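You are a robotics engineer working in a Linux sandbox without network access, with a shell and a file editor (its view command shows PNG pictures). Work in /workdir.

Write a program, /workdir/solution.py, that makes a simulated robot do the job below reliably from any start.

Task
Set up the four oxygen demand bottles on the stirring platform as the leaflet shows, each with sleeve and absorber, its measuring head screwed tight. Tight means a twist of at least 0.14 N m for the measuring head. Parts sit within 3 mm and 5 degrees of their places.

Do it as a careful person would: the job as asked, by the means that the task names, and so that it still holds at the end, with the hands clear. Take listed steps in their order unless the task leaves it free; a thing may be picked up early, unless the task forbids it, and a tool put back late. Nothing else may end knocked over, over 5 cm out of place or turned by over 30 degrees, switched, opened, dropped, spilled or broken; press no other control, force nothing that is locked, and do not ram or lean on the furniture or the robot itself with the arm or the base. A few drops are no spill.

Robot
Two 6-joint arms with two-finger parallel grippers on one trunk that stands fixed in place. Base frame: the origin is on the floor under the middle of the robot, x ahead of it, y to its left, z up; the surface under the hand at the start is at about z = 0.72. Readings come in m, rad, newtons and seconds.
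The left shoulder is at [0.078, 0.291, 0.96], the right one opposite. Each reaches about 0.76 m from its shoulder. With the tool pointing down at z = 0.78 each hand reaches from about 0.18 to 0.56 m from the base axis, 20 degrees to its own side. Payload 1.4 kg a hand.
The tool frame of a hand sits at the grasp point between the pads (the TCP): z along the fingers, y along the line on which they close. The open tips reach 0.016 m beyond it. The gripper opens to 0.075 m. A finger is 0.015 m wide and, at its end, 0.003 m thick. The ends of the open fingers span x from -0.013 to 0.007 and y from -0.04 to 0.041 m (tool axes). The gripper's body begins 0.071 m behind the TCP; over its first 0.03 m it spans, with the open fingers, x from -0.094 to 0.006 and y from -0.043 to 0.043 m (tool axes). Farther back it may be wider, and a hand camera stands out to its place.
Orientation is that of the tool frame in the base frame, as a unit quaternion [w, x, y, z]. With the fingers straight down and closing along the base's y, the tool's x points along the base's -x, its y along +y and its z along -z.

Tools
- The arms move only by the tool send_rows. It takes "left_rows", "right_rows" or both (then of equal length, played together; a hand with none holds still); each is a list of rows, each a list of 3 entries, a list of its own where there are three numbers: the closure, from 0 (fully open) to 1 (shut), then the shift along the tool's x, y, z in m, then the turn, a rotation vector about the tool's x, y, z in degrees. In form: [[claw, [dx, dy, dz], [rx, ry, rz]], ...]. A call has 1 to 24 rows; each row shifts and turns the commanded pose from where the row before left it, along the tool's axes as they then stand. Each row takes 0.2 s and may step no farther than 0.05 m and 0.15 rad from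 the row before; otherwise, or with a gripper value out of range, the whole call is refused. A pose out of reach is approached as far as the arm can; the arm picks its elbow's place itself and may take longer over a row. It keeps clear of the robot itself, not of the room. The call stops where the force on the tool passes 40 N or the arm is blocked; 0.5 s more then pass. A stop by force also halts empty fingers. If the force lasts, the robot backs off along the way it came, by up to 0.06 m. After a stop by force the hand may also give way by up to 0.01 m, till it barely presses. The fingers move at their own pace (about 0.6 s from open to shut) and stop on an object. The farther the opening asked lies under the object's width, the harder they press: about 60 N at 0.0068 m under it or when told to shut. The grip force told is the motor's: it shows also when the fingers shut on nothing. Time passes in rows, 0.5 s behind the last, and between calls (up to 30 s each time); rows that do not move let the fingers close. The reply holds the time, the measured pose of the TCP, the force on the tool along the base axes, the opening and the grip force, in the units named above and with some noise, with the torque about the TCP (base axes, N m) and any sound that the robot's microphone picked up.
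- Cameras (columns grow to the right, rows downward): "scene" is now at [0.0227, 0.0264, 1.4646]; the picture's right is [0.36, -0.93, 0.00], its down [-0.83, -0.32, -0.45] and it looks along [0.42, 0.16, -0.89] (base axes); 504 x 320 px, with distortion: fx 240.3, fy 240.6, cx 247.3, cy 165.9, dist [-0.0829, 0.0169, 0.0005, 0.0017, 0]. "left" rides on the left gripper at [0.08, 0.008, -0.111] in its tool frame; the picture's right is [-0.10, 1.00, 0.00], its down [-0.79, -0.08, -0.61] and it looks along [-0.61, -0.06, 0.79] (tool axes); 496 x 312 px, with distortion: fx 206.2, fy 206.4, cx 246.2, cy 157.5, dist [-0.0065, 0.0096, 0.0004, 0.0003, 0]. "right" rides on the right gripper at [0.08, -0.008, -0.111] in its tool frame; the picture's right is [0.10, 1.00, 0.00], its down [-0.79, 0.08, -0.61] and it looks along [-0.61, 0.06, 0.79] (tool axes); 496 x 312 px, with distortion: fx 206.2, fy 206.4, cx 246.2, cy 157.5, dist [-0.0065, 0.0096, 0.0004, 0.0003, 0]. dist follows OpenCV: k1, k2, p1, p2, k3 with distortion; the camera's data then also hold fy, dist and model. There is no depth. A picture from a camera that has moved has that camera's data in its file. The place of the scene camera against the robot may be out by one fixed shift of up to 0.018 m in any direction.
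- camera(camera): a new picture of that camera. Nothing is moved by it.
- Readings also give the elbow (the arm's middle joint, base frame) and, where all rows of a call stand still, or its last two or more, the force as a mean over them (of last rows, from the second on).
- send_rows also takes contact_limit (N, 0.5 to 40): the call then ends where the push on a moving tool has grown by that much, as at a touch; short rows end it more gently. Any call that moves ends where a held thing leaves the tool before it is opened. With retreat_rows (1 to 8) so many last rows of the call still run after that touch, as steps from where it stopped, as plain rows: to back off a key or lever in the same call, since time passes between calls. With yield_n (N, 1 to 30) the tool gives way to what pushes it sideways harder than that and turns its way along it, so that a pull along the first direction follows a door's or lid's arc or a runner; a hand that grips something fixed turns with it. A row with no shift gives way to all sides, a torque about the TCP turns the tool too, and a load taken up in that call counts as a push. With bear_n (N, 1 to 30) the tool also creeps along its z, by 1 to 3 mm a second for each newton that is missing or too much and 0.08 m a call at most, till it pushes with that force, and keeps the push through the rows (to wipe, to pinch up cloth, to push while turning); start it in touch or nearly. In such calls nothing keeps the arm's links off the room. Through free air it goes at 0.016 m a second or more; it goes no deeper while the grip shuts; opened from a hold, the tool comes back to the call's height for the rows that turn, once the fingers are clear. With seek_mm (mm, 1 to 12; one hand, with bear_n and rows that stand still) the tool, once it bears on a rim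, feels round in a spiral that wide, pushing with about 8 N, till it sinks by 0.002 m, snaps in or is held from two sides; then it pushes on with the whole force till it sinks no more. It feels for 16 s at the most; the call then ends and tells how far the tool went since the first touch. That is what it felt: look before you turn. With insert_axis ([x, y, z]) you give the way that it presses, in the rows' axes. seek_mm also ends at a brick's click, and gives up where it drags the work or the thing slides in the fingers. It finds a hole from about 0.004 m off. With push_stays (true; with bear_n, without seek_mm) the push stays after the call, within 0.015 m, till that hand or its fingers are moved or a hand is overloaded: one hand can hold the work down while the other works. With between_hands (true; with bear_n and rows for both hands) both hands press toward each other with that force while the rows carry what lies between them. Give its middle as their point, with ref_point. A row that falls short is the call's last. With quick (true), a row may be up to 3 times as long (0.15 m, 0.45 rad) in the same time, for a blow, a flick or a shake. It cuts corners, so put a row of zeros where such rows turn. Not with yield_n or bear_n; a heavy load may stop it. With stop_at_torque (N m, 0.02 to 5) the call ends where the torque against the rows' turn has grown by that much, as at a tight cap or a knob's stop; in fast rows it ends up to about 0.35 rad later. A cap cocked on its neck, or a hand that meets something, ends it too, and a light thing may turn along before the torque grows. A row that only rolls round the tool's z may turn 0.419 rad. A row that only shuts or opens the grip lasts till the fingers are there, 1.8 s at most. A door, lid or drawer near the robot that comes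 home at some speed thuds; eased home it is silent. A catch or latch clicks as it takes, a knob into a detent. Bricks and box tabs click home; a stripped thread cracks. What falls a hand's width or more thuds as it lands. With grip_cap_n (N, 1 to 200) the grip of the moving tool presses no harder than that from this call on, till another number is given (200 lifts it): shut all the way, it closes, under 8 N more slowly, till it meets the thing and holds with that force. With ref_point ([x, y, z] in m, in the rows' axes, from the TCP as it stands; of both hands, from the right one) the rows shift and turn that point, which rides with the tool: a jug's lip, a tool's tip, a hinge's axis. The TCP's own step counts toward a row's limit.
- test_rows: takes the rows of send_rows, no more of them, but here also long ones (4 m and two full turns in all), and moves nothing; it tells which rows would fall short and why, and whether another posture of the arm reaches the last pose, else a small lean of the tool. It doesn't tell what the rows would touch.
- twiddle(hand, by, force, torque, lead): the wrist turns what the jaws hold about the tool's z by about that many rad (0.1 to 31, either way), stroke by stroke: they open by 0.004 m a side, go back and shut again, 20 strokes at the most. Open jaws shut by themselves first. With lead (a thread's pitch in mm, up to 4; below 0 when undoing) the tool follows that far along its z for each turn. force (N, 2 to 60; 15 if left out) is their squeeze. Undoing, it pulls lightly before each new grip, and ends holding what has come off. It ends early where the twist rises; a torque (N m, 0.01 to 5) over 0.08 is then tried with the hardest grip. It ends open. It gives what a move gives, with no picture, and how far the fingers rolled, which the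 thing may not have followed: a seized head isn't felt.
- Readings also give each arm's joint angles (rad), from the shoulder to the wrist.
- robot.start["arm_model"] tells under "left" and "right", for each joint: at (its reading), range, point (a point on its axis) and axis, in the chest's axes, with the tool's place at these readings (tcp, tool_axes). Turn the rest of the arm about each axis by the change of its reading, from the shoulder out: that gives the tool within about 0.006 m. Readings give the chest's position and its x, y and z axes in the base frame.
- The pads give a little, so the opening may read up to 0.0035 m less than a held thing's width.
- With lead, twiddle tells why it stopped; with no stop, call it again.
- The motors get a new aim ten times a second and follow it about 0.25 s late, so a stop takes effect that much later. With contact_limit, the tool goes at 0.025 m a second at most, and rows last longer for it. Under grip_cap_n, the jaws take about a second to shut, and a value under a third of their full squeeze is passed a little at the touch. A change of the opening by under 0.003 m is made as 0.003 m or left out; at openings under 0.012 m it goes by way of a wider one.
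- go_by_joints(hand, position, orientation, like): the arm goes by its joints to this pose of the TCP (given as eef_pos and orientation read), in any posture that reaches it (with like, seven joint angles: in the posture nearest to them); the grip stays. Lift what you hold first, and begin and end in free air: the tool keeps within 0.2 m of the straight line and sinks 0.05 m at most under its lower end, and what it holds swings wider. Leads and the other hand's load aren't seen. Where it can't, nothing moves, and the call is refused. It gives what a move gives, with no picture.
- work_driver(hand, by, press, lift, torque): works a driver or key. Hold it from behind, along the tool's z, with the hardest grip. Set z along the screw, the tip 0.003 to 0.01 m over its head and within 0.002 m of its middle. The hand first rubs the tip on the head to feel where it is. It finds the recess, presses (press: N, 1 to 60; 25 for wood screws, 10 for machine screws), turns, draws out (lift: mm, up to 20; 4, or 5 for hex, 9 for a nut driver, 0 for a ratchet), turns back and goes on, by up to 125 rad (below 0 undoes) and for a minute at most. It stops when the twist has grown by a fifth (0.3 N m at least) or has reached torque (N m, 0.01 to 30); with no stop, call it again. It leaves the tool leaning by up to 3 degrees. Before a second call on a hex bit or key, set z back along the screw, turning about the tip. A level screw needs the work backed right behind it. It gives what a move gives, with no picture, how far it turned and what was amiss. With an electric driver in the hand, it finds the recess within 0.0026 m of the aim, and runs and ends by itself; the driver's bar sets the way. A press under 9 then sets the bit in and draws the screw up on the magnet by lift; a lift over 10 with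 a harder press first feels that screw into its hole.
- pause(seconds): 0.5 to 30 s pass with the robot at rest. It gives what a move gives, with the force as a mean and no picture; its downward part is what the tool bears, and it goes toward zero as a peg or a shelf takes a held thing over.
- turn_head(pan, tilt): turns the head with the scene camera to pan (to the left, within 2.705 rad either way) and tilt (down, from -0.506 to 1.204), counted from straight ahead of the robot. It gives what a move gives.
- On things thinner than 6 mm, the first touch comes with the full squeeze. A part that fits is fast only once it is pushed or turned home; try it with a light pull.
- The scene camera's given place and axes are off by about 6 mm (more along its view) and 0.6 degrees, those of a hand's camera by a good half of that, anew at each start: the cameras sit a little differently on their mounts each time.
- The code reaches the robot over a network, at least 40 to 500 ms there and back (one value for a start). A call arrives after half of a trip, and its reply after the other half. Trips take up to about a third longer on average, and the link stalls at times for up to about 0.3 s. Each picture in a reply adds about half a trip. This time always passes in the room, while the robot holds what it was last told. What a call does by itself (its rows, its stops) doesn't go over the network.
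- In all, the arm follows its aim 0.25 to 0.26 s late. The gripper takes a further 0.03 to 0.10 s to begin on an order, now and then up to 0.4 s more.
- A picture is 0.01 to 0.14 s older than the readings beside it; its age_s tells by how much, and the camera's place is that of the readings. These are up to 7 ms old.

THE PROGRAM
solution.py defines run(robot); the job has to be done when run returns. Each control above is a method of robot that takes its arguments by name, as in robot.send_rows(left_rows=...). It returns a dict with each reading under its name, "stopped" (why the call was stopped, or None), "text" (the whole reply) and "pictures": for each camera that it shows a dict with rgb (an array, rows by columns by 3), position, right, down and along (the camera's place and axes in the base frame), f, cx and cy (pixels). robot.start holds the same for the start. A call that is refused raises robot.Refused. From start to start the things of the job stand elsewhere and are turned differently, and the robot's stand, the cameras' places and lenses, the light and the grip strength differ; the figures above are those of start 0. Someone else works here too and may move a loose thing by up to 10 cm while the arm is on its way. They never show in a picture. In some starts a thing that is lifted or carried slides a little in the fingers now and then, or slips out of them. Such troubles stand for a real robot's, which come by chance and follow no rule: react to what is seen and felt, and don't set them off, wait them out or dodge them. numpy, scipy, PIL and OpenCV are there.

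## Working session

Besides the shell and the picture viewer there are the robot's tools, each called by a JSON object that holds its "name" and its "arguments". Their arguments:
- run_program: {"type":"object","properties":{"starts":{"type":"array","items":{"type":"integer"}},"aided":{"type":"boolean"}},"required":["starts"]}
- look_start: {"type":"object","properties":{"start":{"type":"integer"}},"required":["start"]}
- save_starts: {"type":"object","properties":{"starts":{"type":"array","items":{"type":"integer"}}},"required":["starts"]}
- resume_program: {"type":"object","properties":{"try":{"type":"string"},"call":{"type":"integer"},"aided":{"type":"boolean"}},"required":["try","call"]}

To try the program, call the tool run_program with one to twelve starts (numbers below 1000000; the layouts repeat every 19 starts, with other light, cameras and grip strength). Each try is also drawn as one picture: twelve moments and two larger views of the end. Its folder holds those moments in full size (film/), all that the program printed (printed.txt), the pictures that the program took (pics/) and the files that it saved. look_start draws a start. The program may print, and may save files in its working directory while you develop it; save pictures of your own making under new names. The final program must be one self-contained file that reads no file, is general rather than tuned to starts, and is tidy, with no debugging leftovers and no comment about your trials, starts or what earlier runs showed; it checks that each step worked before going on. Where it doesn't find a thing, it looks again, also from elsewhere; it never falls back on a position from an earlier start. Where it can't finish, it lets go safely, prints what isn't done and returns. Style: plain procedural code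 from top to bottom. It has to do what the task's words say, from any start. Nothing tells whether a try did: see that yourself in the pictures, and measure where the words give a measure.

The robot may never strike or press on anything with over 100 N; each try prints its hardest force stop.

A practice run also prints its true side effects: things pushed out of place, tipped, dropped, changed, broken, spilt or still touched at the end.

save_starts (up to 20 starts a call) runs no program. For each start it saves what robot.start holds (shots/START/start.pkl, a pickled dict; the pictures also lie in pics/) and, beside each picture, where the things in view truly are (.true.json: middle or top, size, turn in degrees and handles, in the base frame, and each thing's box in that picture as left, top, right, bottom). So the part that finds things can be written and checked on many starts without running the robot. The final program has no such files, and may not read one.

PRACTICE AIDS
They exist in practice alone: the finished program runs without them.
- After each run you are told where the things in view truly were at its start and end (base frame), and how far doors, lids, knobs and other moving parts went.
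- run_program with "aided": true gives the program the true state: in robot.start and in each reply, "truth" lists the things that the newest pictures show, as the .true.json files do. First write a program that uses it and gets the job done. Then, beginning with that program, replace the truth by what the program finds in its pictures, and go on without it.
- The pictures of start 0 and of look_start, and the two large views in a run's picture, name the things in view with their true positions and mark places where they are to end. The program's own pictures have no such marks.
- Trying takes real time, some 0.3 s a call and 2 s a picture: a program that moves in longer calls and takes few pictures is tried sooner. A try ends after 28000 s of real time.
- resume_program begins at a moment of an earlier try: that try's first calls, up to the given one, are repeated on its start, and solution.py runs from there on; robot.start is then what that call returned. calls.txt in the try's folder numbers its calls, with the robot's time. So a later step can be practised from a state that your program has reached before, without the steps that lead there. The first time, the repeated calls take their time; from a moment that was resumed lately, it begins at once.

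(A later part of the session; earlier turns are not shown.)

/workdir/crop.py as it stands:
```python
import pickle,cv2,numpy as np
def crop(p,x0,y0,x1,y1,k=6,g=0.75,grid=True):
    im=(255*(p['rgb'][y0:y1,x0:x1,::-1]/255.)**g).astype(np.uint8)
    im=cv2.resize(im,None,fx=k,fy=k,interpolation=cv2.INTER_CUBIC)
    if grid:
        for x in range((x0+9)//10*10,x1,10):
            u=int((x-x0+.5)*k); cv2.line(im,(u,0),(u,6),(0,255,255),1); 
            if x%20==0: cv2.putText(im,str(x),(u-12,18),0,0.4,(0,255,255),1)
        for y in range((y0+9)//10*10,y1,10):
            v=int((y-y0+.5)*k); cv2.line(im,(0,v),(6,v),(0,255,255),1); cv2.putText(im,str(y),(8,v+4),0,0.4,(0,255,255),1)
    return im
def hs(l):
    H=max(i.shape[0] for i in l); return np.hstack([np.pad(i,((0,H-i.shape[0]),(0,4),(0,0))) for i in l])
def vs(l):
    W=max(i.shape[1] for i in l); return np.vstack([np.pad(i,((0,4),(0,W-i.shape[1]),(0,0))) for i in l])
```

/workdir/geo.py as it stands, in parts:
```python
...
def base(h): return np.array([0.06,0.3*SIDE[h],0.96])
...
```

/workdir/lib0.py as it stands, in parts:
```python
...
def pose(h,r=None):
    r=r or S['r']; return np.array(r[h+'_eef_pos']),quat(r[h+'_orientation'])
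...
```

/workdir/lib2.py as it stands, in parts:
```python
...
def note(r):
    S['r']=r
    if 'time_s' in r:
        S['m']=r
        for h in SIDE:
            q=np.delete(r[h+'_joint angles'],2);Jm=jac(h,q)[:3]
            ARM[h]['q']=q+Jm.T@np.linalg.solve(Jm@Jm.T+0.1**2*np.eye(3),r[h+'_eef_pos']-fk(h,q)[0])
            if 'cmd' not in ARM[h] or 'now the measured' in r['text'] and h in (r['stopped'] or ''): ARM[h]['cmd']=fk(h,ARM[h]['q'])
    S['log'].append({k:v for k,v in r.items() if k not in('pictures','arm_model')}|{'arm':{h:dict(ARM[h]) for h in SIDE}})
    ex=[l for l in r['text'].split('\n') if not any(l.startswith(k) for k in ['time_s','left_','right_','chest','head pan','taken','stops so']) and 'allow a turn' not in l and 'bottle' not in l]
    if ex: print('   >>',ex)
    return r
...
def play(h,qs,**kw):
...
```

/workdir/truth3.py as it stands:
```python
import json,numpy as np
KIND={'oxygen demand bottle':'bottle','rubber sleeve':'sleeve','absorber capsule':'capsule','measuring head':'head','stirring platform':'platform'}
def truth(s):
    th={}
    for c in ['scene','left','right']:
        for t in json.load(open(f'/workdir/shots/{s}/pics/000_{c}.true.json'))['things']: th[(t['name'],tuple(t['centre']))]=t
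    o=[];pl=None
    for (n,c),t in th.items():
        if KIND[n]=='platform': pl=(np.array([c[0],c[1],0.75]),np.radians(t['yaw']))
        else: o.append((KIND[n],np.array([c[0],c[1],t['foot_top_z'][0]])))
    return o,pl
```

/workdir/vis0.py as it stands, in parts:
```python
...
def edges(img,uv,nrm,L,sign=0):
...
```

```bash
cd /workdir && cut -c1-420 runs/020_start199/printed.txt | head -9; python3 - <<'E'
from crop import *
from vis0 import *
D=pickle.load(open('runs/020_start199/data.pkl','rb'))['pics']
cv2.imwrite('v/a.png',hs([crop(p,0,0,496,312,2) for p in D]))
for p in D: print(p['position'],p['right'],p['down'],p['along'],p['f'],p['cx'],p['cy'])
E
```

```text
gj right [-0.31 -0.31  0.1   0.66 -0.33 -0.3 ] 2.0
gj left [ 0.21 -0.43  0.23  0.04  0.25  0.18] 3.1
[[-0.24 -0.82 -0.32 -0.4  -0.48 -0.18]
 [ 0.2   0.49  0.04  0.43  0.2   0.29]
 [-0.05 -0.59 -0.31 -0.51 -0.27 -0.41]
 [ 0.18  0.33  0.54  0.04  0.38  0.17]]
{'stopped': None, 'text': "left hand would fall short: row 8, 9, 10, 11, 12, 13, 14, 15, 16, 17, 18, 19, 20, 21, 22, 23, 24 (row 8: the arm would meet the robot's body; short by 0.016 m and 0.0 rad; no clear posture reaches the last pose from here)", 'left hand would fall short': "row 8, 9, 10, 11, 12, 13, 14, 15, 16, 17, 18, 19, 20, 21, 22, 23, 24 (row 8: the arm would meet the robot's body; short by 0.016 m and 0.0
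0.0 [(0.74, 0.246, 'd 0.0 rad; no clear posture reaches the last pose from here)'), (0.77, 0.162, 'd 0.0 rad; no clear posture reaches the last pose from here)'), (0.8, 0.162, 'd 0.0 rad; no clear posture reaches the last pose from here)'), (0.84, 0.162, 'd 0.0 rad; no clear posture reaches the last pose from here)'), (0.9, 0.078, 'tool turned by [-0.192, 0.192, 0.0] rad about the base axes)'), (1.0, 0.33, 'tool turn
0.15 [(0.74, 0.258, 'd 0.0 rad; no clear posture reaches the last pose from here)'), (0.77, 0.162, 'd 0.0 rad; no clear posture reaches the last pose from here)'), (0.8, 0.162, 'd 0.0 rad; no clear posture reaches the last pose from here)'), (0.84, 0.162, 'd 0.0 rad; no clear posture reaches the last pose from here)'), (0.9, None), (1.0, None)]
[0.0184 0.     1.4578] [ 0.0005 -1.      0.    ] [-0.9326 -0.0004 -0.3608] [ 0.3608  0.0002 -0.9326] 228.5 247.3 165.9
[0.2984 0.225  1.1108] [-0.9304  0.3666 -0.0016] [0.289  0.7362 0.6121] [ 0.2256  0.569  -0.7909] 206.2 246.2 157.5
```

View /workdir/v/a.png

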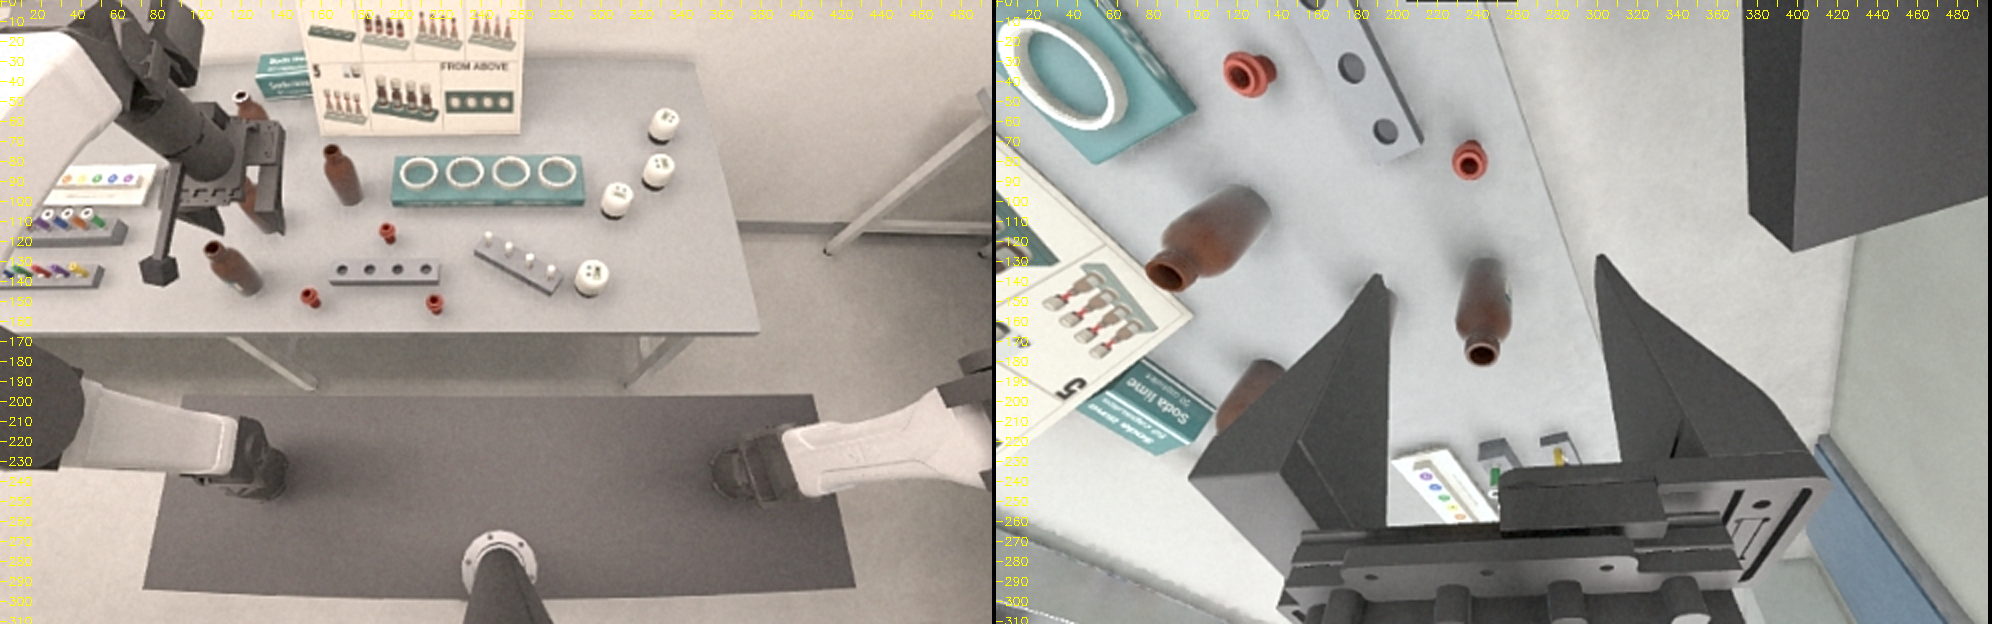

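```bash
cd /workdir && mkdir -p src && python3 -c "
import pickle;c,o,P=pickle.load(open('ba.pkl','rb'));print((P['ring']*1e3).round(1).tolist())" && cat > src/a_head.py <<'E'
"""Set up four oxygen demand bottles on the stirring platform.

The parts are found in the pictures by colour and outline. One Kalman filter holds their places
together with the errors of the arms and cameras, and every picture refines it. Following the
leaflet, the bottles go into the rings, the sleeves into the necks and the absorbers into the
sleeves; then each head is run down its thread and tightened while the other hand holds the bottle.
"""
import itertools

import cv2
import numpy as np
from scipy.linalg import block_diag
from scipy.spatial.transform import Rotation

UP = np.array([0.0, 0.0, 1.0])
TABLE = 0.72
SIDE = {'left': 1.0, 'right': -1.0}
OTHER = {'left': 'right', 'right': 'left'}

# Every part is round. Profiles are (radius, height) in mm, from the foot up the outside.
PROFILE = {kind: np.array(points) / 1000 for kind, points in {
    'ring': [[29, 0], [35.1, 0], [35.1, 14], [30.7, 14], [29, 0]],
    'head': [[0, 0], [22.4, 0], [23.65, 1], [23.65, 17], [25.85, 17.1], [25.9, 49.8], [23, 54],
             [0, 54]],
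    'sleeve': [[0, 0], [6.9, 0], [9.7, 4.5], [9.7, 34.1], [15.1, 34.1], [15.1, 37], [10.9, 37],
               [10.9, 46], [7.8, 46], [6.5, 45], [6.5, 4], [0, 4]],
    'bottle': [[0, 0], [24.6, 0], [26.8, 1.9], [26.8, 82.4], [24.2, 91], [19.3, 99], [14.7, 104.5],
               [14.9, 112.5], [15.5, 113], [15.5, 122], [14.7, 125], [11.5, 125], [11.5, 100],
               [0, 100]],
    'absorber': [[0, 0], [5.93, 0], [5.93, 49.5], [5.5, 50], [0, 50]],
}.items()}
CREASES = {'ring': [1, 2, 3], 'head': [4], 'sleeve': [8], 'bottle': [11], 'absorber': []}
RADIUS = {kind: profile[:, 0].max() for kind, profile in PROFILE.items()}
HEIGHT = {kind: profile[:, 1].max() for kind, profile in PROFILE.items()}
LEVEL = {'ring': TABLE + 0.028, 'head': TABLE, 'sleeve': TABLE, 'bottle': TABLE,
         'absorber': TABLE + 0.007}

# The arms, in joint angles from the shoulder to the wrist.
LOWEST = np.array([-1.7, -1.4, 0.6, -1.47, 0.25, -1.95])
HIGHEST = np.array([2.0, 1.9, 2.85, 1.47, 2.9, 1.95])
STIFFNESS = np.array([80.0, 80.0, 80.0, 10.0, 10.0, 10.0])
FRICTION = np.radians([0.2, 0.55, 0.27, 0.2, 0.2, 0.2])
PLAY = np.radians([0.17, 0.08, 0.08, 0.12, 0.12, 0.12])
FULL_OPENING = 0.075

# A finger's outline as its camera sees it: x, distance outward from the pad, z (tool axes).
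FINGER = np.array([[6.7, 18.4, -39.3], [6.7, 11.4, -22.3], [6.7, 7, -11.4], [6.7, 2.46, 14.9],
                   [6.7, 0, 15.6], [-4.1, 0, 16.7], [-17.9, 0, 1.7], [-44.5, 0, -40.3]]) / 1000

# Balls that cover the hand: x, y, z, radius. Those of a finger count y from its pad.
FINGER_BALLS = np.array([
    [1, 1.5, 13, 3], [3, 3, 2, 4], [-9, 3, 2, 4], [2, 5, -11, 6], [-17, 5, -11, 6], [0, 8, -24, 8],
    [-24, 7, -24, 8], [-4, 11, -39, 11], [-20, 11, -39, 11], [-34, 11, -39, 11], [-6, 12, -56, 13],
    [-28, 12, -56, 13], [-50, 12, -58, 13], [-76, 12, -62, 12]]) / 1000
PALM_BALLS = np.array(
    [[x, y, -76, 13] for x in (-5, -31, -57, -83) for y in (-32, 0, 32)]
    + [[-44, 0, z, 31] for z in (-105, -135, -166, -190)]
    + [[-82, 0, -92, 18], [-90, 0, -166, 36], [-108, 0, -166, 34], [83, 0, -117, 17]]
    + [[x, 0, -120, 8] for x in (5, 25, 45, 62)]) / 1000

# Obstacles are upright rounded boxes: x, y, heading, half length, half width, rounding, top.
CHEST = [0.0, 0.0, 0.0, 0.155, 0.43, 0.0, 0.86]
BODY = [CHEST, [0.0, 0.0, 0.0, 0.0, 0.0, 0.05, 1.5],
        [0.06, 0.3, 0.0, 0.0, 0.0, 0.055, 1.0], [0.06, -0.3, 0.0, 0.0, 0.0, 0.055, 1.0]]

job = {}
belief = {}
arms = {}
things = []


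# ---------------------------------------------------------------- geometry

def rotation(vector):
    return cv2.Rodrigues(np.array(vector, float))[0]


def unit(vectors):
    return vectors / (np.linalg.norm(vectors, axis=-1, keepdims=True) + 1e-12)


def ramp(value, zero, one):
    return np.clip((value - zero) / (one - zero), 0, 1).astype(np.float32)


def heading(angle):
    return np.stack([np.cos(angle), np.sin(angle), np.zeros_like(angle)], -1)


def bearing(start, end):
    return np.arctan2(end[..., 1] - start[..., 1], end[..., 0] - start[..., 0])


def distance(a, b):
    return np.hypot(a[..., 0] - b[..., 0], a[..., 1] - b[..., 1])


def shoulder(hand):
    return np.array([0.06, 0.3 * SIDE[hand], 0.96])


def tool(azimuth, tilt):
    """Tool axes with a level closing line; the fingers lean from straight down toward azimuth."""
    azimuth, tilt = np.broadcast_arrays(azimuth, tilt)
    out, cos, sin = heading(azimuth), np.cos(tilt)[..., None], np.sin(tilt)[..., None]
    return np.stack([-out * cos - UP * sin, np.cross(UP, out), out * sin - UP * cos], -1)


def azimuth_and_tilt(axes):
    azimuth = np.arctan2(-axes[0, 1], axes[1, 1])
    return azimuth, np.arctan2(axes[:, 2] @ heading(azimuth), -axes[2, 2])


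def forward(hand, q):
    """The TCP, the tool axes and the Jacobian at these joint angles."""
    side = SIDE[hand]
    steps = [(0, 0, 0), (0.02, 0, 0), (0, 0, 0.264), (0.245, 0, 0.06), (0.074, 0, 0), (0, 0, 0)]
    hinges = np.array([(0, 0, -side), (0, 1, 0), (0, 1, 0), (0, 1, 0), (0, 0, side), (-side, 0, 0)])
    point, axes, pivots, spins = shoulder(hand), np.eye(3), [], []
    for step, hinge, angle in zip(steps, hinges, q - np.radians([0, 0, 90, 0, 90, 0])):
        point = point + axes @ step
        pivots.append(point)
        spins.append(axes @ hinge)
        axes = axes @ rotation(hinge * angle)
    axes = axes @ rotation([0, np.pi / 2, 0])
    point = point + axes @ [0.044, 0, 0.1663]
    return point, axes, np.hstack([np.cross(spins, point - np.array(pivots)), spins]).T


def inverse(hand, point, axes):
    """Joint angles with the elbow up, for one pose or for arrays of poses."""
    wrist = point - 0.1663 * axes[..., 2] - 0.044 * axes[..., 0] - shoulder(hand)
    swing = np.arctan2(wrist[..., 1], wrist[..., 0])
    out, across = heading(swing), heading(swing + np.pi / 2)
    x, z = [((axes[..., k] * out).sum(-1), (axes[..., k] * across).sum(-1), axes[..., 2, k])
            for k in (0, 2)]
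    pitch = np.arctan2(z[0], z[2]) % (2 * np.pi) - np.pi / 2
    yaw, cos, sin = np.arcsin(np.clip(z[1], -1, 1)), np.cos(pitch), np.sin(pitch)
    roll = np.arctan2(np.cos(yaw) * x[1] + np.sin(yaw) * (sin * x[2] - cos * x[0]),
                      -sin * x[0] - cos * x[2])
    reach = np.hypot(wrist[..., 0], wrist[..., 1]) - 0.02 - 0.074 * cos
    rise = wrist[..., 2] + 0.074 * sin
    upper, fore = 0.264, np.hypot(0.245, 0.06)
    bend = np.arccos(np.clip((reach ** 2 + rise ** 2 - upper ** 2 - fore ** 2)
                             / (2 * upper * fore), -1, 1))
    lift = np.arctan2(reach, rise) - np.arctan2(fore * np.sin(bend), upper + fore * np.cos(bend))
    elbow = bend + np.arctan2(0.06, 0.245)
    return np.stack([-SIDE[hand] * swing, lift, elbow, pitch - lift - elbow + np.pi / 2,
                     np.pi / 2 + SIDE[hand] * yaw, -SIDE[hand] * roll], -1)


def joint_margin(q):
    return np.minimum(q - LOWEST, HIGHEST - q).min(-1)


def arm_balls(hand, point, axes, opening):
    """Centres and radii of the balls of the fingers, then of the palm, then of the forearm."""
    finger = FINGER_BALLS + [0, opening / 2, 0, 0]
    local = np.vstack([finger, finger * [1, -1, 1, 1], PALM_BALLS])
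    q = inverse(hand, point, axes)
    out, lift, fore = heading(-SIDE[hand] * q[..., 0]), q[..., 1:2], q[..., 1:2] + q[..., 2:3]
    elbow = shoulder(hand) + out * (0.02 + 0.264 * np.sin(lift)) + UP * 0.264 * np.cos(lift)
    root = elbow + 0.06 * (UP * np.sin(fore) - out * np.cos(fore))
    along = out * np.sin(fore) + UP * np.cos(fore)
    forearm = np.stack([elbow] + [root + along * d for d in (0.06, 0.12, 0.18, 0.245)], -2)
    centres = point[..., None, :] + local[:, :3] @ np.swapaxes(axes, -1, -2)
    return np.concatenate([centres, forearm], -2), np.r_[local[:, 3], .06, .045, .04, .04, .045]


def box_gap(centres, radii, boxes):
    """The least distance of each set of balls from the boxes."""
    x, y, angle, length, width, rounding, top = np.reshape(boxes, (-1, 7)).T
    dx, dy = centres[..., 0:1] - x, centres[..., 1:2] - y
    along = np.abs(dx * np.cos(angle) + dy * np.sin(angle)) - length
    across = np.abs(dy * np.cos(angle) - dx * np.sin(angle)) - width
    aside = np.hypot(np.maximum(along, 0), np.maximum(across, 0)) - rounding
    above = centres[..., 2:3] - top
    gap = np.hypot(np.maximum(aside, 0), np.maximum(above, 0))
    gap += np.minimum(np.maximum(aside, above), 0)
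    return (gap.min(-1, initial=1.0) - radii).min(-1)


def ball_gap(centres, radii, other_centres, other_radii):
    """The least distance of each set of balls from one other set."""
    squares = ((centres ** 2).sum(-1)[..., None] + (other_centres ** 2).sum(-1)
               - 2 * centres @ other_centres.T)
    return (np.sqrt(np.maximum(squares, 0)) - radii[:, None] - other_radii).min((-1, -2))


E
cat > src/b_belief.py <<'E'
# ---------------------------------------------------------------- what the robot believes

def new_unknowns(mean, sigma):
    """Add numbers to the filter and return where they sit in it."""
    at = len(belief['mean']) + np.arange(len(mean))
    belief['mean'] = np.r_[belief['mean'], mean]
    belief['cov'] = block_diag(belief['cov'], np.diag(np.square(sigma)))
    return at


def loosen(at, sigma):
    belief['cov'][at, at] += np.square(sigma)


def restate(at, mean, sigma):
    belief['mean'][at] = mean
    belief['cov'][at, :] = belief['cov'][:, at] = 0
    loosen(at, sigma)


def begin_belief():
    """An arm's errors are 6 joint offsets, 6 that change as it moves, and shifts of tool and base."""
    belief.update(mean=np.zeros(0), cov=np.zeros((0, 0)))
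    belief['scene'] = new_unknowns(np.zeros(6), [0.008] * 3 + [0.01] * 3)
    for hand in SIDE:
        sigma = np.r_[np.radians([0.5, 0.5, 0.5, 3, 3, 3]), PLAY, [0.003] * 3, 0.005, 0.005, 0.003]
        arms[hand] = {'at': new_unknowns(np.zeros(18), sigma), 'claw': 0.0, 'load': 0.0,
                      'press': 0.0, 'mount': np.zeros(3), 'grip': np.eye(3)}


def take_readings(reply):
    """Store the arms' readings; the farther an arm has moved, the less is known of its play."""
    for hand, arm in arms.items():
        q = np.delete(reply[hand + '_joint angles'], 2)
        point, _, jacobian = forward(hand, q)
        lever = jacobian[:3]
        q += lever.T @ np.linalg.solve(lever @ lever.T + 0.01 * np.eye(3),
                                       reply[hand + '_eef_pos'] - point)
        moved = np.maximum(np.abs(q - arm.get('q', q)) - 0.001, 0)
        kept = np.exp(-moved.sum() - moved / [0.01, 0.3, 0.3, 0.3, 0.3, 0.3])
        at = arm['at'][6:12]
        belief['mean'][at] *= kept
        belief['cov'][at, :] *= kept[:, None]
        belief['cov'][:, at] *= kept
        loosen(at, PLAY * np.sqrt(1 - kept ** 2))
        arm.update(q=q, opening=reply[hand + '_opening'], squeeze=reply[hand + '_grasp_force'],
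                   twist=reply[hand + '_wrist_torque'][2])


def sag(hand, q, weight):
    """By how much the joints' aim must lead for the hand to carry this weight."""
    return forward(hand, q)[2][2] * weight / STIFFNESS if weight else np.zeros(6)


def joint_errors(hand):
    """True joint angles less those read, with the bending under the load."""
    arm = arms[hand]
    errors = belief['mean'][arm['at']]
    return errors[:6] + errors[6:12] - 0.18 * sag(hand, arm['q'], arm['load'])


def hand_frame(hand):
    """The true TCP and tool axes, and how they shift and turn with each unknown of the filter."""
    arm = arms[hand]
    point, axes, jacobian = forward(hand, arm['q'] + joint_errors(hand))
    errors = belief['mean'][arm['at']]
    slopes = np.zeros((6, len(belief['mean'])))
    slopes[:, arm['at']] = np.hstack([jacobian, jacobian, np.eye(6, 3) @ axes, np.eye(6, 3)])
    return point + axes @ errors[12:15] + errors[15:], axes, slopes


def joints_for(hand, point, axes):
    """The readings at which the hand truly has this pose."""
    errors = belief['mean'][arms[hand]['at']]
    return inverse(hand, point - axes @ errors[12:15] - errors[15:], axes) - joint_errors(hand)


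def carried(slopes, lever):
    """The slopes of a frame, taken at a point that rides with it."""
    return np.vstack([slopes[:3] + np.cross(slopes[3:].T, lever).T, slopes[3:]])


def thing_frame(thing):
    """A thing's foot, its axes and their slopes; a held thing's numbers count from the hand."""
    x = belief['mean'][thing['at']]
    if thing['hand']:
        point, axes, slopes = hand_frame(thing['hand'])
        axes = axes @ arms[thing['hand']]['grip']
    else:
        point, axes, slopes = np.zeros(3), np.eye(3), np.zeros((6, len(belief['mean'])))
    slopes = carried(slopes, axes @ x[:3])
    slopes[:3, thing['at'][:3]] = axes
    slopes[3:, thing['at'][3:]] = axes[:, :2]
    return point + axes @ x[:3], axes @ rotation([x[3], x[4], 0]), slopes


def foot(thing):
    return thing_frame(thing)[0] if thing['hand'] else belief['mean'][thing['at'][:3]]


def add_thing(kind, place):
    at = new_unknowns(np.r_[place, 0, 0], [0.015, 0.015, 0.0002, 0.001, 0.001])
    things.append({'kind': kind, 'at': at, 'hand': None, 'on': None})


def every(kind):
    return [thing for thing in things if thing['kind'] == kind]


def loose(kind):
    return [thing for thing in every(kind) if not thing['on'] and not thing['hand']]


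def held(hand):
    return next((thing for thing in things if thing['hand'] == hand), None)


E
cat > src/c_vision.py <<'E'
# ---------------------------------------------------------------- pictures

def mount(hand):
    """Place and axes (right, down, along) of a hand's camera in the tool frame."""
    side = SIDE[hand]
    left, _, right = np.linalg.svd([[-0.0975 * side, -0.7872, -0.609],
                                    [0.9952, -0.0771 * side, -0.0597 * side], [0, -0.6119, 0.7909]])
    return np.array([0.0803, 0.0077 * side, -0.1108]) + arms[hand]['mount'], left @ right


def camera_frame(view):
    """The true place and axes of the camera that has just taken this view, and their slopes."""
    if view['camera'] in SIDE:
        point, axes, slopes = hand_frame(view['camera'])
        place, turn = mount(view['camera'])
        return point + axes @ place, axes @ turn, carried(slopes, axes @ place)
    errors = belief['mean'][belief['scene']]
    axes = np.array([view['right'], view['down'], view['along']]).T
    return (view['position'] + errors[:3], rotation(errors[3:]) @ axes,
            np.eye(len(belief['mean']))[belief['scene']])


def project(view, points):
    """Pixels of points that are given in the camera's own axes."""
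    depth = np.maximum(points[..., 2], 1e-3)
    x, y = points[..., 0] / depth, points[..., 1] / depth
    k1, k2, p1, p2, k3 = view['dist']
    r2 = np.minimum(x * x + y * y, 3.0)
    gain = 1 + r2 * (k1 + r2 * (k2 + r2 * k3))
    u = view['f'] * (x * gain + 2 * p1 * x * y + p2 * (r2 + 2 * x * x)) + view['cx']
    v = view['fy'] * (y * gain + p1 * (r2 + 2 * y * y) + 2 * p2 * x * y) + view['cy']
    return np.clip(np.stack([u, v], -1), -3000, 3000)


def pixels(view, points):
    return project(view, (points - view['eye']) @ view['axes'])


def sample(image, uv):
    """The image between its pixels; zero outside it."""
    flat = uv.reshape(-1, 2).astype(np.float32)
    padded = np.pad(flat, ((0, 256 - len(flat) % 256), (0, 0))).reshape(-1, 256, 2)
    values = cv2.remap(image, padded, None, cv2.INTER_LINEAR)
    return values.reshape(padded.size // 2, -1)[:len(flat)].reshape(uv.shape[:-1] + image.shape[2:])


def blank_out(mask, uv):
    cv2.fillConvexPoly(mask, cv2.convexHull(np.round(uv).reshape(-1, 2).astype(np.int32)), 0)


def free_of_fingers(view):
    """A mask of the pixels in which a camera isn't looking at its own hand."""
    mask = np.ones(view['rgb'].shape[:2], np.float32)
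    if view['camera'] in SIDE:
        place, axes = mount(view['camera'])
        pad = np.array([0, arms[view['camera']]['opening'] / 2, 0])
        finger = np.vstack([[[-0.06, 0.025, -0.085], [0.0067, 0.025, -0.075],
                             [0.0067, 0.025, -0.052]], FINGER, [[-0.07, 0, -0.075]]]) + pad
        rail = np.array([[0.007, 0.058, -0.062], [0.007, -0.058, -0.062], [0, -0.058, -0.13],
                         [0, 0.058, -0.13]])
        for shape in (finger, finger * [1, -1, 1], rail):
            uv = project(view, (shape - place) @ axes)
            cv2.fillPoly(mask, [np.round(uv).astype(np.int32)], 0)
    mask[:3] = mask[-3:] = mask[:, :3] = mask[:, -3:] = 0
    return cv2.erode(mask, np.ones((5, 5)))


def colour_maps(view):
    """For each kind, how much each pixel looks like it, counted from the grey of the bench."""
    logs = np.log(cv2.GaussianBlur(view['rgb'], (0, 0), 0.7) + 4)
    light, red = logs.mean(2), logs[..., 0] - logs[..., 1]
    grey = (view['free'] > 0) & (light > np.percentile(light[view['free'] > 0], 35))
    red -= np.median(red[grey])
    small = np.uint8(np.clip(light[::4, ::4] * 45, 0, 255))
    around = cv2.resize(cv2.medianBlur(small, 21), light.shape[::-1]) / np.float32(45)
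    thin = light - cv2.morphologyEx(light, cv2.MORPH_OPEN, np.ones((15, 15)))
    teal = ramp(red, -0.1, -0.3)
    dark = ramp(light - np.median(light[grey]), -0.15, -0.5)
    return {'ring': (ramp(thin, 0.1, 0.35) - teal + 1) / 2, 'teal': teal,
            'head': ramp(light - around, 0.03, 0.25) * (1 - teal),
            'sleeve': ramp(red, 0.4, 0.75), 'bottle': ramp(red, 0.05, 0.22) * dark,
            'absorber': ramp(light - around, 0.0, 0.2) * ramp(thin, 0.05, 0.25) * (1 - teal)}


def new_view(camera, picture):
    view = dict(picture, camera=camera, rgb=picture['rgb'].astype(np.float32), fits={})
    view['free'] = free_of_fingers(view)
    view['maps'] = colour_maps(view)
    view['eye'], view['axes'], _ = camera_frame(view)
    return view


def find_edges(view, uv, normals, reach):
    """Offset and strength of the colour edge that lies nearest to each pixel along its normal."""
    steps = np.arange(-reach - 1.5, reach + 1.6, 0.5)
    line = uv[:, None] + steps[:, None] * normals[:, None]
    tangents = normals[:, None, ::-1] * [0.8, -0.8]
    colours = sum(sample(view['rgb'], line + k * tangents) for k in (-1, 0, 1)) / 3
    change = colours[:, 2:] - colours[:, :-2]
    change = np.linalg.norm(change[:, :-2] + 2 * change[:, 1:-1] + change[:, 2:], axis=-1) / 4
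    before, peak, after, steps = change[:, :-2], change[:, 1:-1], change[:, 2:], steps[3:-3]
    merit = ((peak >= before) & (peak > after)) * np.sqrt(peak) * np.exp(-(steps / reach) ** 2 / 2)
    best = np.arange(len(uv)), merit.argmax(1)
    bow = np.minimum(before - 2 * peak + after, -1e-6)[best]
    offsets = steps[best[1]] + np.clip(0.25 * (before - after)[best] / bow, -0.5, 0.5)
    return offsets, peak[best] * (merit[best] > 0)


def fit_edges(view, uv, normals, slopes, prior, x):
    """Refine the numbers x, which move the pixels uv by their slopes, till these lie on edges."""
    across = np.einsum('ni,nik->nk', normals, slopes)
    for reach in (3.0, 2.0, 1.5):
        offsets, strength = find_edges(view, uv + slopes @ x, normals, reach)
        found = offsets + across @ x
        for _ in range(3):
            support = ramp(strength, 2, 12) / (1 + ((found - across @ x) / (0.4 * reach)) ** 2)
            weights = support / 0.5 ** 2 * min(1, 40 / len(uv))
            information, pull = across.T @ (across * weights[:, None]), across.T @ (weights * found)
            x = np.linalg.solve(information + np.linalg.inv(prior), pull)
    return x, information, pull, support.mean()


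def locate_mount(hand, views):
    """Find from the outline of the open fingers where the hand's camera truly sits."""
    place, axes = mount(hand)
    spots = np.r_[np.linspace(0.1, 2.95, 36), 3.5, np.linspace(4.3, 6.6, 24)]
    edge = np.stack([np.interp(spots, range(len(FINGER)), c) for c in FINGER.T], 1)
    edge[:, 1] += arms[hand]['opening'] / 2
    run_on = edge + 1e-4 * unit(np.diff(FINGER, axis=0))[spots.astype(int)]
    edge, run_on = [np.vstack([points, points * [1, -1, 1]]) - place for points in (edge, run_on)]
    normals = unit(project(views[0], run_on @ axes) - project(views[0], edge @ axes))[:, ::-1]
    normals *= np.repeat([[-1, 1], [1, -1]], len(spots), 0)
    shifts = np.array(list(itertools.product(np.arange(-0.012, 0.0121, 0.0015), repeat=3)))
    tried = project(views[0], (edge - shifts[:, None]) @ axes)
    contrast = 0
    for view in views:
        light = cv2.GaussianBlur(np.log(view['rgb'].mean(2) + 20), (0, 0), 1)
        step = sample(light, tried + 2 * normals) - sample(light, tried - 2 * normals)
        contrast += np.clip(step, -0.5, 0.5).mean(1)
    shift = shifts[contrast.argmax()]
    uv = project(views[0], (edge - shift) @ axes)
    slopes = np.stack([project(views[0], (edge - shift - d) @ axes) - uv
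                       for d in 1e-5 * np.eye(3)], -1) / 1e-5
    fits = [fit_edges(view, uv, normals, slopes, 0.002 ** 2 * np.eye(3), np.zeros(3))
            for view in views]
    arms[hand]['mount'] += shift + np.linalg.solve(sum(fit[1] for fit in fits),
                                                   sum(fit[2] for fit in fits))


# ---------------------------------------------------------------- outlines

def behind(profile, points, eye):
    """Which points a round body hides from the eye; all are given in the body's own axes."""
    start, run = profile[:-1], np.diff(profile, axis=0)
    nr, nz = run[:, 1], -run[:, 0]
    plane = nr * start[:, 0] + nz * start[:, 1]
    rays = eye - points
    e, f = plane - nz * points[:, 2:], -nz * rays[:, 2:]
    a = nr ** 2 * (rays[:, :2] ** 2).sum(1, keepdims=True) - f * f
    b = nr ** 2 * (rays[:, :2] * points[:, :2]).sum(1, keepdims=True) - e * f
    c = nr ** 2 * (points[:, :2] ** 2).sum(1, keepdims=True) - e * e
    root = np.sqrt(np.maximum(b * b - a * c, 0)) * (nr != 0)
    t = (np.stack([root, -root]) - b) / np.where(a == 0, 1e-30, a)
    r = np.hypot(points[:, :1] + t * rays[:, :1], points[:, 1:2] + t * rays[:, 1:2])
    z = points[:, 2:] + t * rays[:, 2:]
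    share = ((r - start[:, 0]) * run[:, 0] + (z - start[:, 1]) * run[:, 1]) / (run ** 2).sum(1)
    met = np.abs(nr * r + nz * z - plane) < 1e-5 * np.hypot(nr, nz)
    return (met & (t > 1e-4) & (t < 1) & (share >= 0) & (share <= 1)).any((0, 2))


def contour(kind, eye, spacing):
    """Points, tangents and surface normals along the edges that a round body shows to the eye."""
    profile = PROFILE[kind]
    run = np.diff(profile, axis=0)
    facing = unit(run[:, ::-1] * [1, -1])
    away, toward = np.hypot(eye[0], eye[1]), np.arctan2(eye[1], eye[0])
    rows = []
    for i, (r, z) in enumerate(profile[:-1]):
        cos = (r - facing[i, 1] * (eye[2] - z) / max(facing[i, 0], 1e-6)) / away
        if facing[i, 0] > 0.05 and abs(cos) < 1:
            count = max(1, round(np.hypot(*run[i]) * away / np.hypot(away, eye[2] - z) / spacing))
            rows += [[*(profile[i] + run[i] * (k + 0.5) / count), sign * np.arccos(cos), *facing[i], 0]
                     for k in range(count) for sign in (-1, 1)]
        if i and r:
            angles = np.linspace(0, 2 * np.pi, max(12, int(2 * np.pi * r / spacing)), endpoint=False)
            below, above = [(away * np.cos(angles) - r) * n[0] + (eye[2] - z) * n[1] > 0
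                            for n in facing[i - 1:i + 1]]
            convex = run[i - 1] @ facing[i] > 0
            shown = (below != above) & convex | below & above & (i in CREASES[kind])
            normal = unit(facing[i - 1] + facing[i])
            rows += [[r, z, angle, *normal, 1] for angle in angles[shown]]
    r, z, angle, nr, nz, is_rim = np.array(rows).T[..., None]
    out = heading(toward + angle[:, 0])
    points, normals = out * r + UP * z, out * nr + UP * nz
    tangents = np.where(is_rim, np.cross(UP, out), UP * nr - out * nz)
    seen = ~behind(profile, points + 1e-4 * normals, eye)
    return points[seen], tangents[seen], normals[seen]


def body_frame(thing):
    """Foot and axes of a thing as it looks; a held sleeve is squeezed flat."""
    place, axes, _ = thing_frame(thing)
    if thing['hand'] and thing['kind'] == 'sleeve':
        axes = axes * [1, 0.7, 1]
    return place, axes


def hidden_by_robot(view, points):
    """Which points lie behind the robot's chest or behind an arm other than the camera's own."""
    eye = view['eye']
    rays = points - eye
    share = (CHEST[6] - eye[2]) / np.minimum(rays[..., 2], -1e-6)
    level = eye + rays * share[..., None]
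    hidden = (share > 0) & (share < 1) & (np.abs(level[..., :2]) < CHEST[3:5]).all(-1)
    for centres, radii in view['balls']:
        along = unit(rays) @ (centres - eye).T
        aside = ((centres - eye) ** 2).sum(1) - along ** 2
        nearer = (along > 0) & (along < np.linalg.norm(rays, axis=-1, keepdims=True) + radii)
        hidden |= (nearer & (aside < (radii + 0.002) ** 2)).any(-1)
    return hidden


def outline(view, thing, spacing=2.5):
    """The part of a thing's outline that should show in the view: points, pixels, their normals."""
    place, axes = body_frame(thing)
    kind, eye = thing['kind'], view['eye']
    middle = (place + UP * HEIGHT[kind] / 2 - eye) @ view['axes']
    if middle[2] < 0.04 or np.abs(middle[:2]).max() > 1.5 * middle[2]:
        return None
    points, tangents, normals = [part @ axes.T for part in contour(
        kind, np.linalg.solve(axes, eye - place), spacing * middle[2] / view['f'])]
    points = points + place
    uv = pixels(view, points)
    across = unit(pixels(view, points + 1e-4 * tangents) - uv)[:, ::-1] * [1, -1]
    across *= np.sign(((pixels(view, points + 1e-4 * normals) - uv) * across).sum(1))[:, None]
    seen = (sample(view['free'], uv) > 0.99) & ~hidden_by_robot(view, points)
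    if kind == 'absorber' and not thing['hand']:
        seen &= points[:, 2] > TABLE + 0.028
    for other, (origin, frame) in view['bodies']:
        aside = np.cross(unit(place - eye), origin - eye)
        if other is not thing and np.linalg.norm(aside) < 0.16:
            local = (np.vstack([points, eye]) - origin) @ np.linalg.inv(frame).T
            seen &= ~behind(PROFILE[other['kind']] * [1.02, 1], local[:-1], local[-1])
    if seen.sum() < 8:
        return None
    return points[seen], uv[seen], across[seen], seen.mean()


def align(view):
    """While a camera's pose is still vague, first bring all outlines onto their colours at once."""
    for blur in (3.0, 1.5):
        eye, axes, slopes = camera_frame(view)
        view['eye'], view['axes'] = eye, axes
        spread = slopes @ belief['cov'] @ slopes.T + np.diag([0.004 ** 2] * 3 + [0] * 3)
        if np.trace(spread[3:, 3:]) < 0.02 ** 2:
            return
        shapes = [(thing['kind'], outline(view, thing, 5)) for thing in things]
        maps = {kind: cv2.GaussianBlur(view['maps'][kind], (0, 0), blur) for kind in PROFILE}
        mean, cov = np.zeros(6), spread * (blur / 3) ** 4
        for _ in range(7):
            tried = job['random'].multivariate_normal(mean, cov, 400)
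            turned = Rotation.from_rotvec(tried[:, 3:]).as_matrix() @ axes
            merit = -0.1 * (tried @ np.linalg.inv(spread) * tried).sum(1)
            for kind, shape in shapes:
                if shape:
                    uv = project(view, (shape[0] - eye - tried[:, None, :3]) @ turned)
                    step = shape[2] * (2 if kind in ('ring', 'absorber') else 1.6 * blur)
                    contrast = sample(maps[kind], uv - step) - sample(maps[kind], uv + step)
                    contrast *= sample(view['free'], uv - step) * sample(view['free'], uv + step)
                    merit += contrast.sum(1) / np.sqrt(len(step))
            best = tried[np.argsort(-merit)[:40]]
            mean, cov = best.mean(0), 1.3 * np.cov(best.T) + 1e-10 * np.eye(6)
        belief['mean'] += belief['cov'] @ slopes.T @ np.linalg.solve(spread, mean)
    view['aligned'] = True


def best_shift(view, kind, uv, normals, spread):
    """The shift in the picture, within the spread, that puts an outline on its colour's border."""
    reach = int(min(3 * np.sqrt(spread.diagonal().max()) + 1, 24))
    shifts = np.array(list(itertools.product(range(-reach, reach + 1), repeat=2)), float)
    some = slice(None, None, len(uv) // 50 + 1)
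    inner, outer = [uv[some] + shifts[:, None] + k * normals[some] for k in (-1.2, 1.2)]
    edge = np.linalg.norm(sample(view['rgb'], inner) - sample(view['rgb'], outer), axis=-1)
    colour = sample(view['maps'][kind], inner) - sample(view['maps'][kind], outer)
    merit = (edge / (edge + 30) + 0.6 * colour) * sample(view['free'], outer)
    odds = (shifts @ np.linalg.inv(spread) * shifts).sum(1)
    return shifts[np.argmax(merit.mean(1) - 0.015 * odds)]


def measure(view, thing):
    """Fit a thing's outline in the view and update the filter; return how well the outline fits."""
    view['eye'], view['axes'], camera_slopes = camera_frame(view)
    shape = outline(view, thing)
    if not shape:
        return None
    points, uv, normals, share = shape
    place, _, slopes = thing_frame(thing)
    slopes = slopes - carried(camera_slopes, place - view['eye'])
    spread = slopes @ belief['cov'] @ slopes.T
    moves = [np.broadcast_to(axis, points.shape) for axis in np.eye(3)]
    moves += [np.cross(axis, points - place) for axis in np.eye(3)]
    flow = np.stack([pixels(view, points + 1e-5 * move) - uv for move in moves], -1) / 1e-5

    # Besides the pose, the whole outline may be shifted or swollen by a fraction of a pixel.
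    flaws = np.dstack([np.broadcast_to(np.eye(2), (len(uv), 2, 2)), normals])
    scale = view['f'] / np.linalg.norm(place - view['eye'])
    flaw_cov = np.diag([0.25, 0.25, 0.3 + scale * 0.0002]) ** 2
    slack = [0.003, 0.003, 0.003, 0.05, 0.05] if thing['hand'] else [0.003, 0.003, 0.0005, 0, 0]
    wide = spread + np.diag(np.r_[slack, 0] ** 2 + 1e-10)
    centre = flow.mean(0)
    wide_pixels = centre @ wide @ centre.T + np.eye(2)
    shift = best_shift(view, thing['kind'], uv, normals, wide_pixels)
    start = np.r_[wide @ centre.T @ np.linalg.solve(wide_pixels, shift), 0, 0, 0]
    x, information, pull, support = fit_edges(view, uv, normals, np.dstack([flow, flaws]),
                                              block_diag(wide, flaw_cov), start)
    mix = information[:6, 6:] @ np.linalg.inv(information[6:, 6:] + np.linalg.inv(flaw_cov))
    information, pull = information[:6, :6] - mix @ information[6:, :6], pull[:6] - mix @ pull[6:]

    fitted = uv + flow @ x[:6]
    colour = view['maps'][thing['kind']]
    contrast = np.mean(sample(colour, fitted - 1.5 * normals) - sample(colour, fitted + 1.5 * normals))
    gain = np.linalg.inv(np.eye(6) + information @ spread)
    surprise = pull @ x[:6] - pull @ spread @ gain @ pull
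    fit = {'support': support, 'contrast': contrast, 'share': share, 'surprise': surprise,
           'count': len(uv), 'uv': fitted, 'shift': shift}
    fit['seen'] = support > 0.45 and contrast > 0.08
    if fit['seen'] and surprise > 16:
        fit['seen'] = support > 0.6 and share > 0.5
        if fit['seen']:
            loosen(thing['at'], slack)
            gain = np.linalg.inv(np.eye(6) + information @ slopes @ belief['cov'] @ slopes.T)
    if fit['seen']:
        link = belief['cov'] @ slopes.T
        belief['mean'] += link @ gain @ pull
        belief['cov'] -= link @ gain @ information @ link.T
        belief['cov'] = (belief['cov'] + belief['cov'].T) / 2
    return fit


def digest(view):
    """Update the filter with all that a fresh view shows: first what stands, then what is held."""
    view['balls'] = [arm_balls(hand, *hand_frame(hand)[:2], arms[hand]['opening'])
                     for hand in SIDE if hand != view['camera']]
    view['bodies'] = [(thing, body_frame(thing)) for thing in things]
    align(view)
    for thing in sorted(things, key=lambda t: (bool(t['hand']), list(PROFILE).index(t['kind']))):
        view['fits'][id(thing)] = measure(view, thing)
    view['eye'], view['axes'], _ = camera_frame(view)
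    return view


def look(camera):
    return digest(new_view(camera, job['robot'].camera(camera=camera)['pictures'][camera]))


# ---------------------------------------------------------------- finding things

def stencil(kind):
    """Spots (toward the eye, sideways, up) that show a standing thing, and spots just beside it."""
    radius, height = RADIUS[kind], HEIGHT[kind]
    if kind == 'ring':
        circle = heading(np.arange(12) * np.pi / 6)
        return circle * 0.033 + UP * height, np.vstack([circle * 0.014, circle[3::6] * 0.044])
    low = {'absorber': 0.55, 'head': 0.55}.get(kind, 0.15)
    levels = np.linspace(low, 0.9, 4) * height
    widths = {'bottle': [0.017, 0.017, 0.017, 0.007], 'absorber': [0.002] * 4,
              'sleeve': [0.005, 0.005, 0.007, 0.008], 'head': [0.018] * 4}[kind]
    inside = [[w * (k == 0), k * w, z] for z, w in zip(levels, widths) for k in (-1, 0, 1)]
    out = radius + 0.007
    outside = [[0, k * out, z] for z in levels for k in (-1, 1)]
    outside += [[sign * (out + 0.003), k * radius / 2, z] for k in (-1, 1)
                for sign, z in ((1, 0), (-1, height))]
    return np.array(inside), np.array(outside)


def unexplained(view):
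    """A mask of the pixels that show neither the robot's own hand nor a thing already known."""
    mask = view['free'].copy()
    circle = heading(np.arange(12) * np.pi / 6)
    for thing in things:
        place, profile = foot(thing), PROFILE[thing['kind']]
        if (place - view['eye']) @ view['axes'][:, 2] > 0.05:
            rims = circle[:, None] * (profile[:, :1] + 0.002) + UP * profile[:, 1:]
            blank_out(mask, pixels(view, place + rims))
    return mask


def likeness(views, kind, places):
    """How much the views together look as if a thing of this kind stood at each place."""
    sums = np.zeros((2, 2, len(places)))
    for view in views:
        toward = heading(bearing(places, view['eye']))[:, None]
        mask = unexplained(view) * 1.0
        usable = ~hidden_by_robot(view, places + UP * HEIGHT[kind] / 2)
        for spots, total in zip(stencil(kind), sums):
            uv = pixels(view, places[:, None] + toward * spots[:, :1]
                        + np.cross(UP, toward) * spots[:, 1:2] + UP * spots[:, 2:])
            weights = sample(mask, uv) * usable[:, None]
            total += [(weights * sample(view['maps'][kind], uv)).mean(1), weights.mean(1)]
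    inside = sums[0, 0] / (sums[0, 1] + 0.15)
    outside = (sums[1, 0] + 0.1) / (sums[1, 1] + 0.15)
    return inside - outside


def detect(views, kind, least):
    """Add the best candidates for the things of this kind that are still missing."""
    step = 0.003 if kind == 'absorber' else 0.005
    x, y = np.meshgrid(np.arange(0.08, 0.86, step), np.arange(-0.6, 0.85, step))
    places = np.stack([x.ravel(), y.ravel(), np.full(x.size, LEVEL[kind])], 1)
    places = places[np.minimum(*[distance(places, shoulder(hand)) for hand in SIDE]) < 0.79]
    middles = places + UP * HEIGHT[kind] * 0.7
    hint = sum(sample(cv2.dilate(view['maps'][kind] * view['free'], np.ones((5, 5))),
                      pixels(view, middles)) for view in views)
    places = places[hint > 0.4 * (kind != 'ring')]
    out = []
    while len(every(kind)) < 4:
        for thing in things:
            places = places[distance(places, foot(thing)) > RADIUS[kind] + RADIUS[thing['kind']]]
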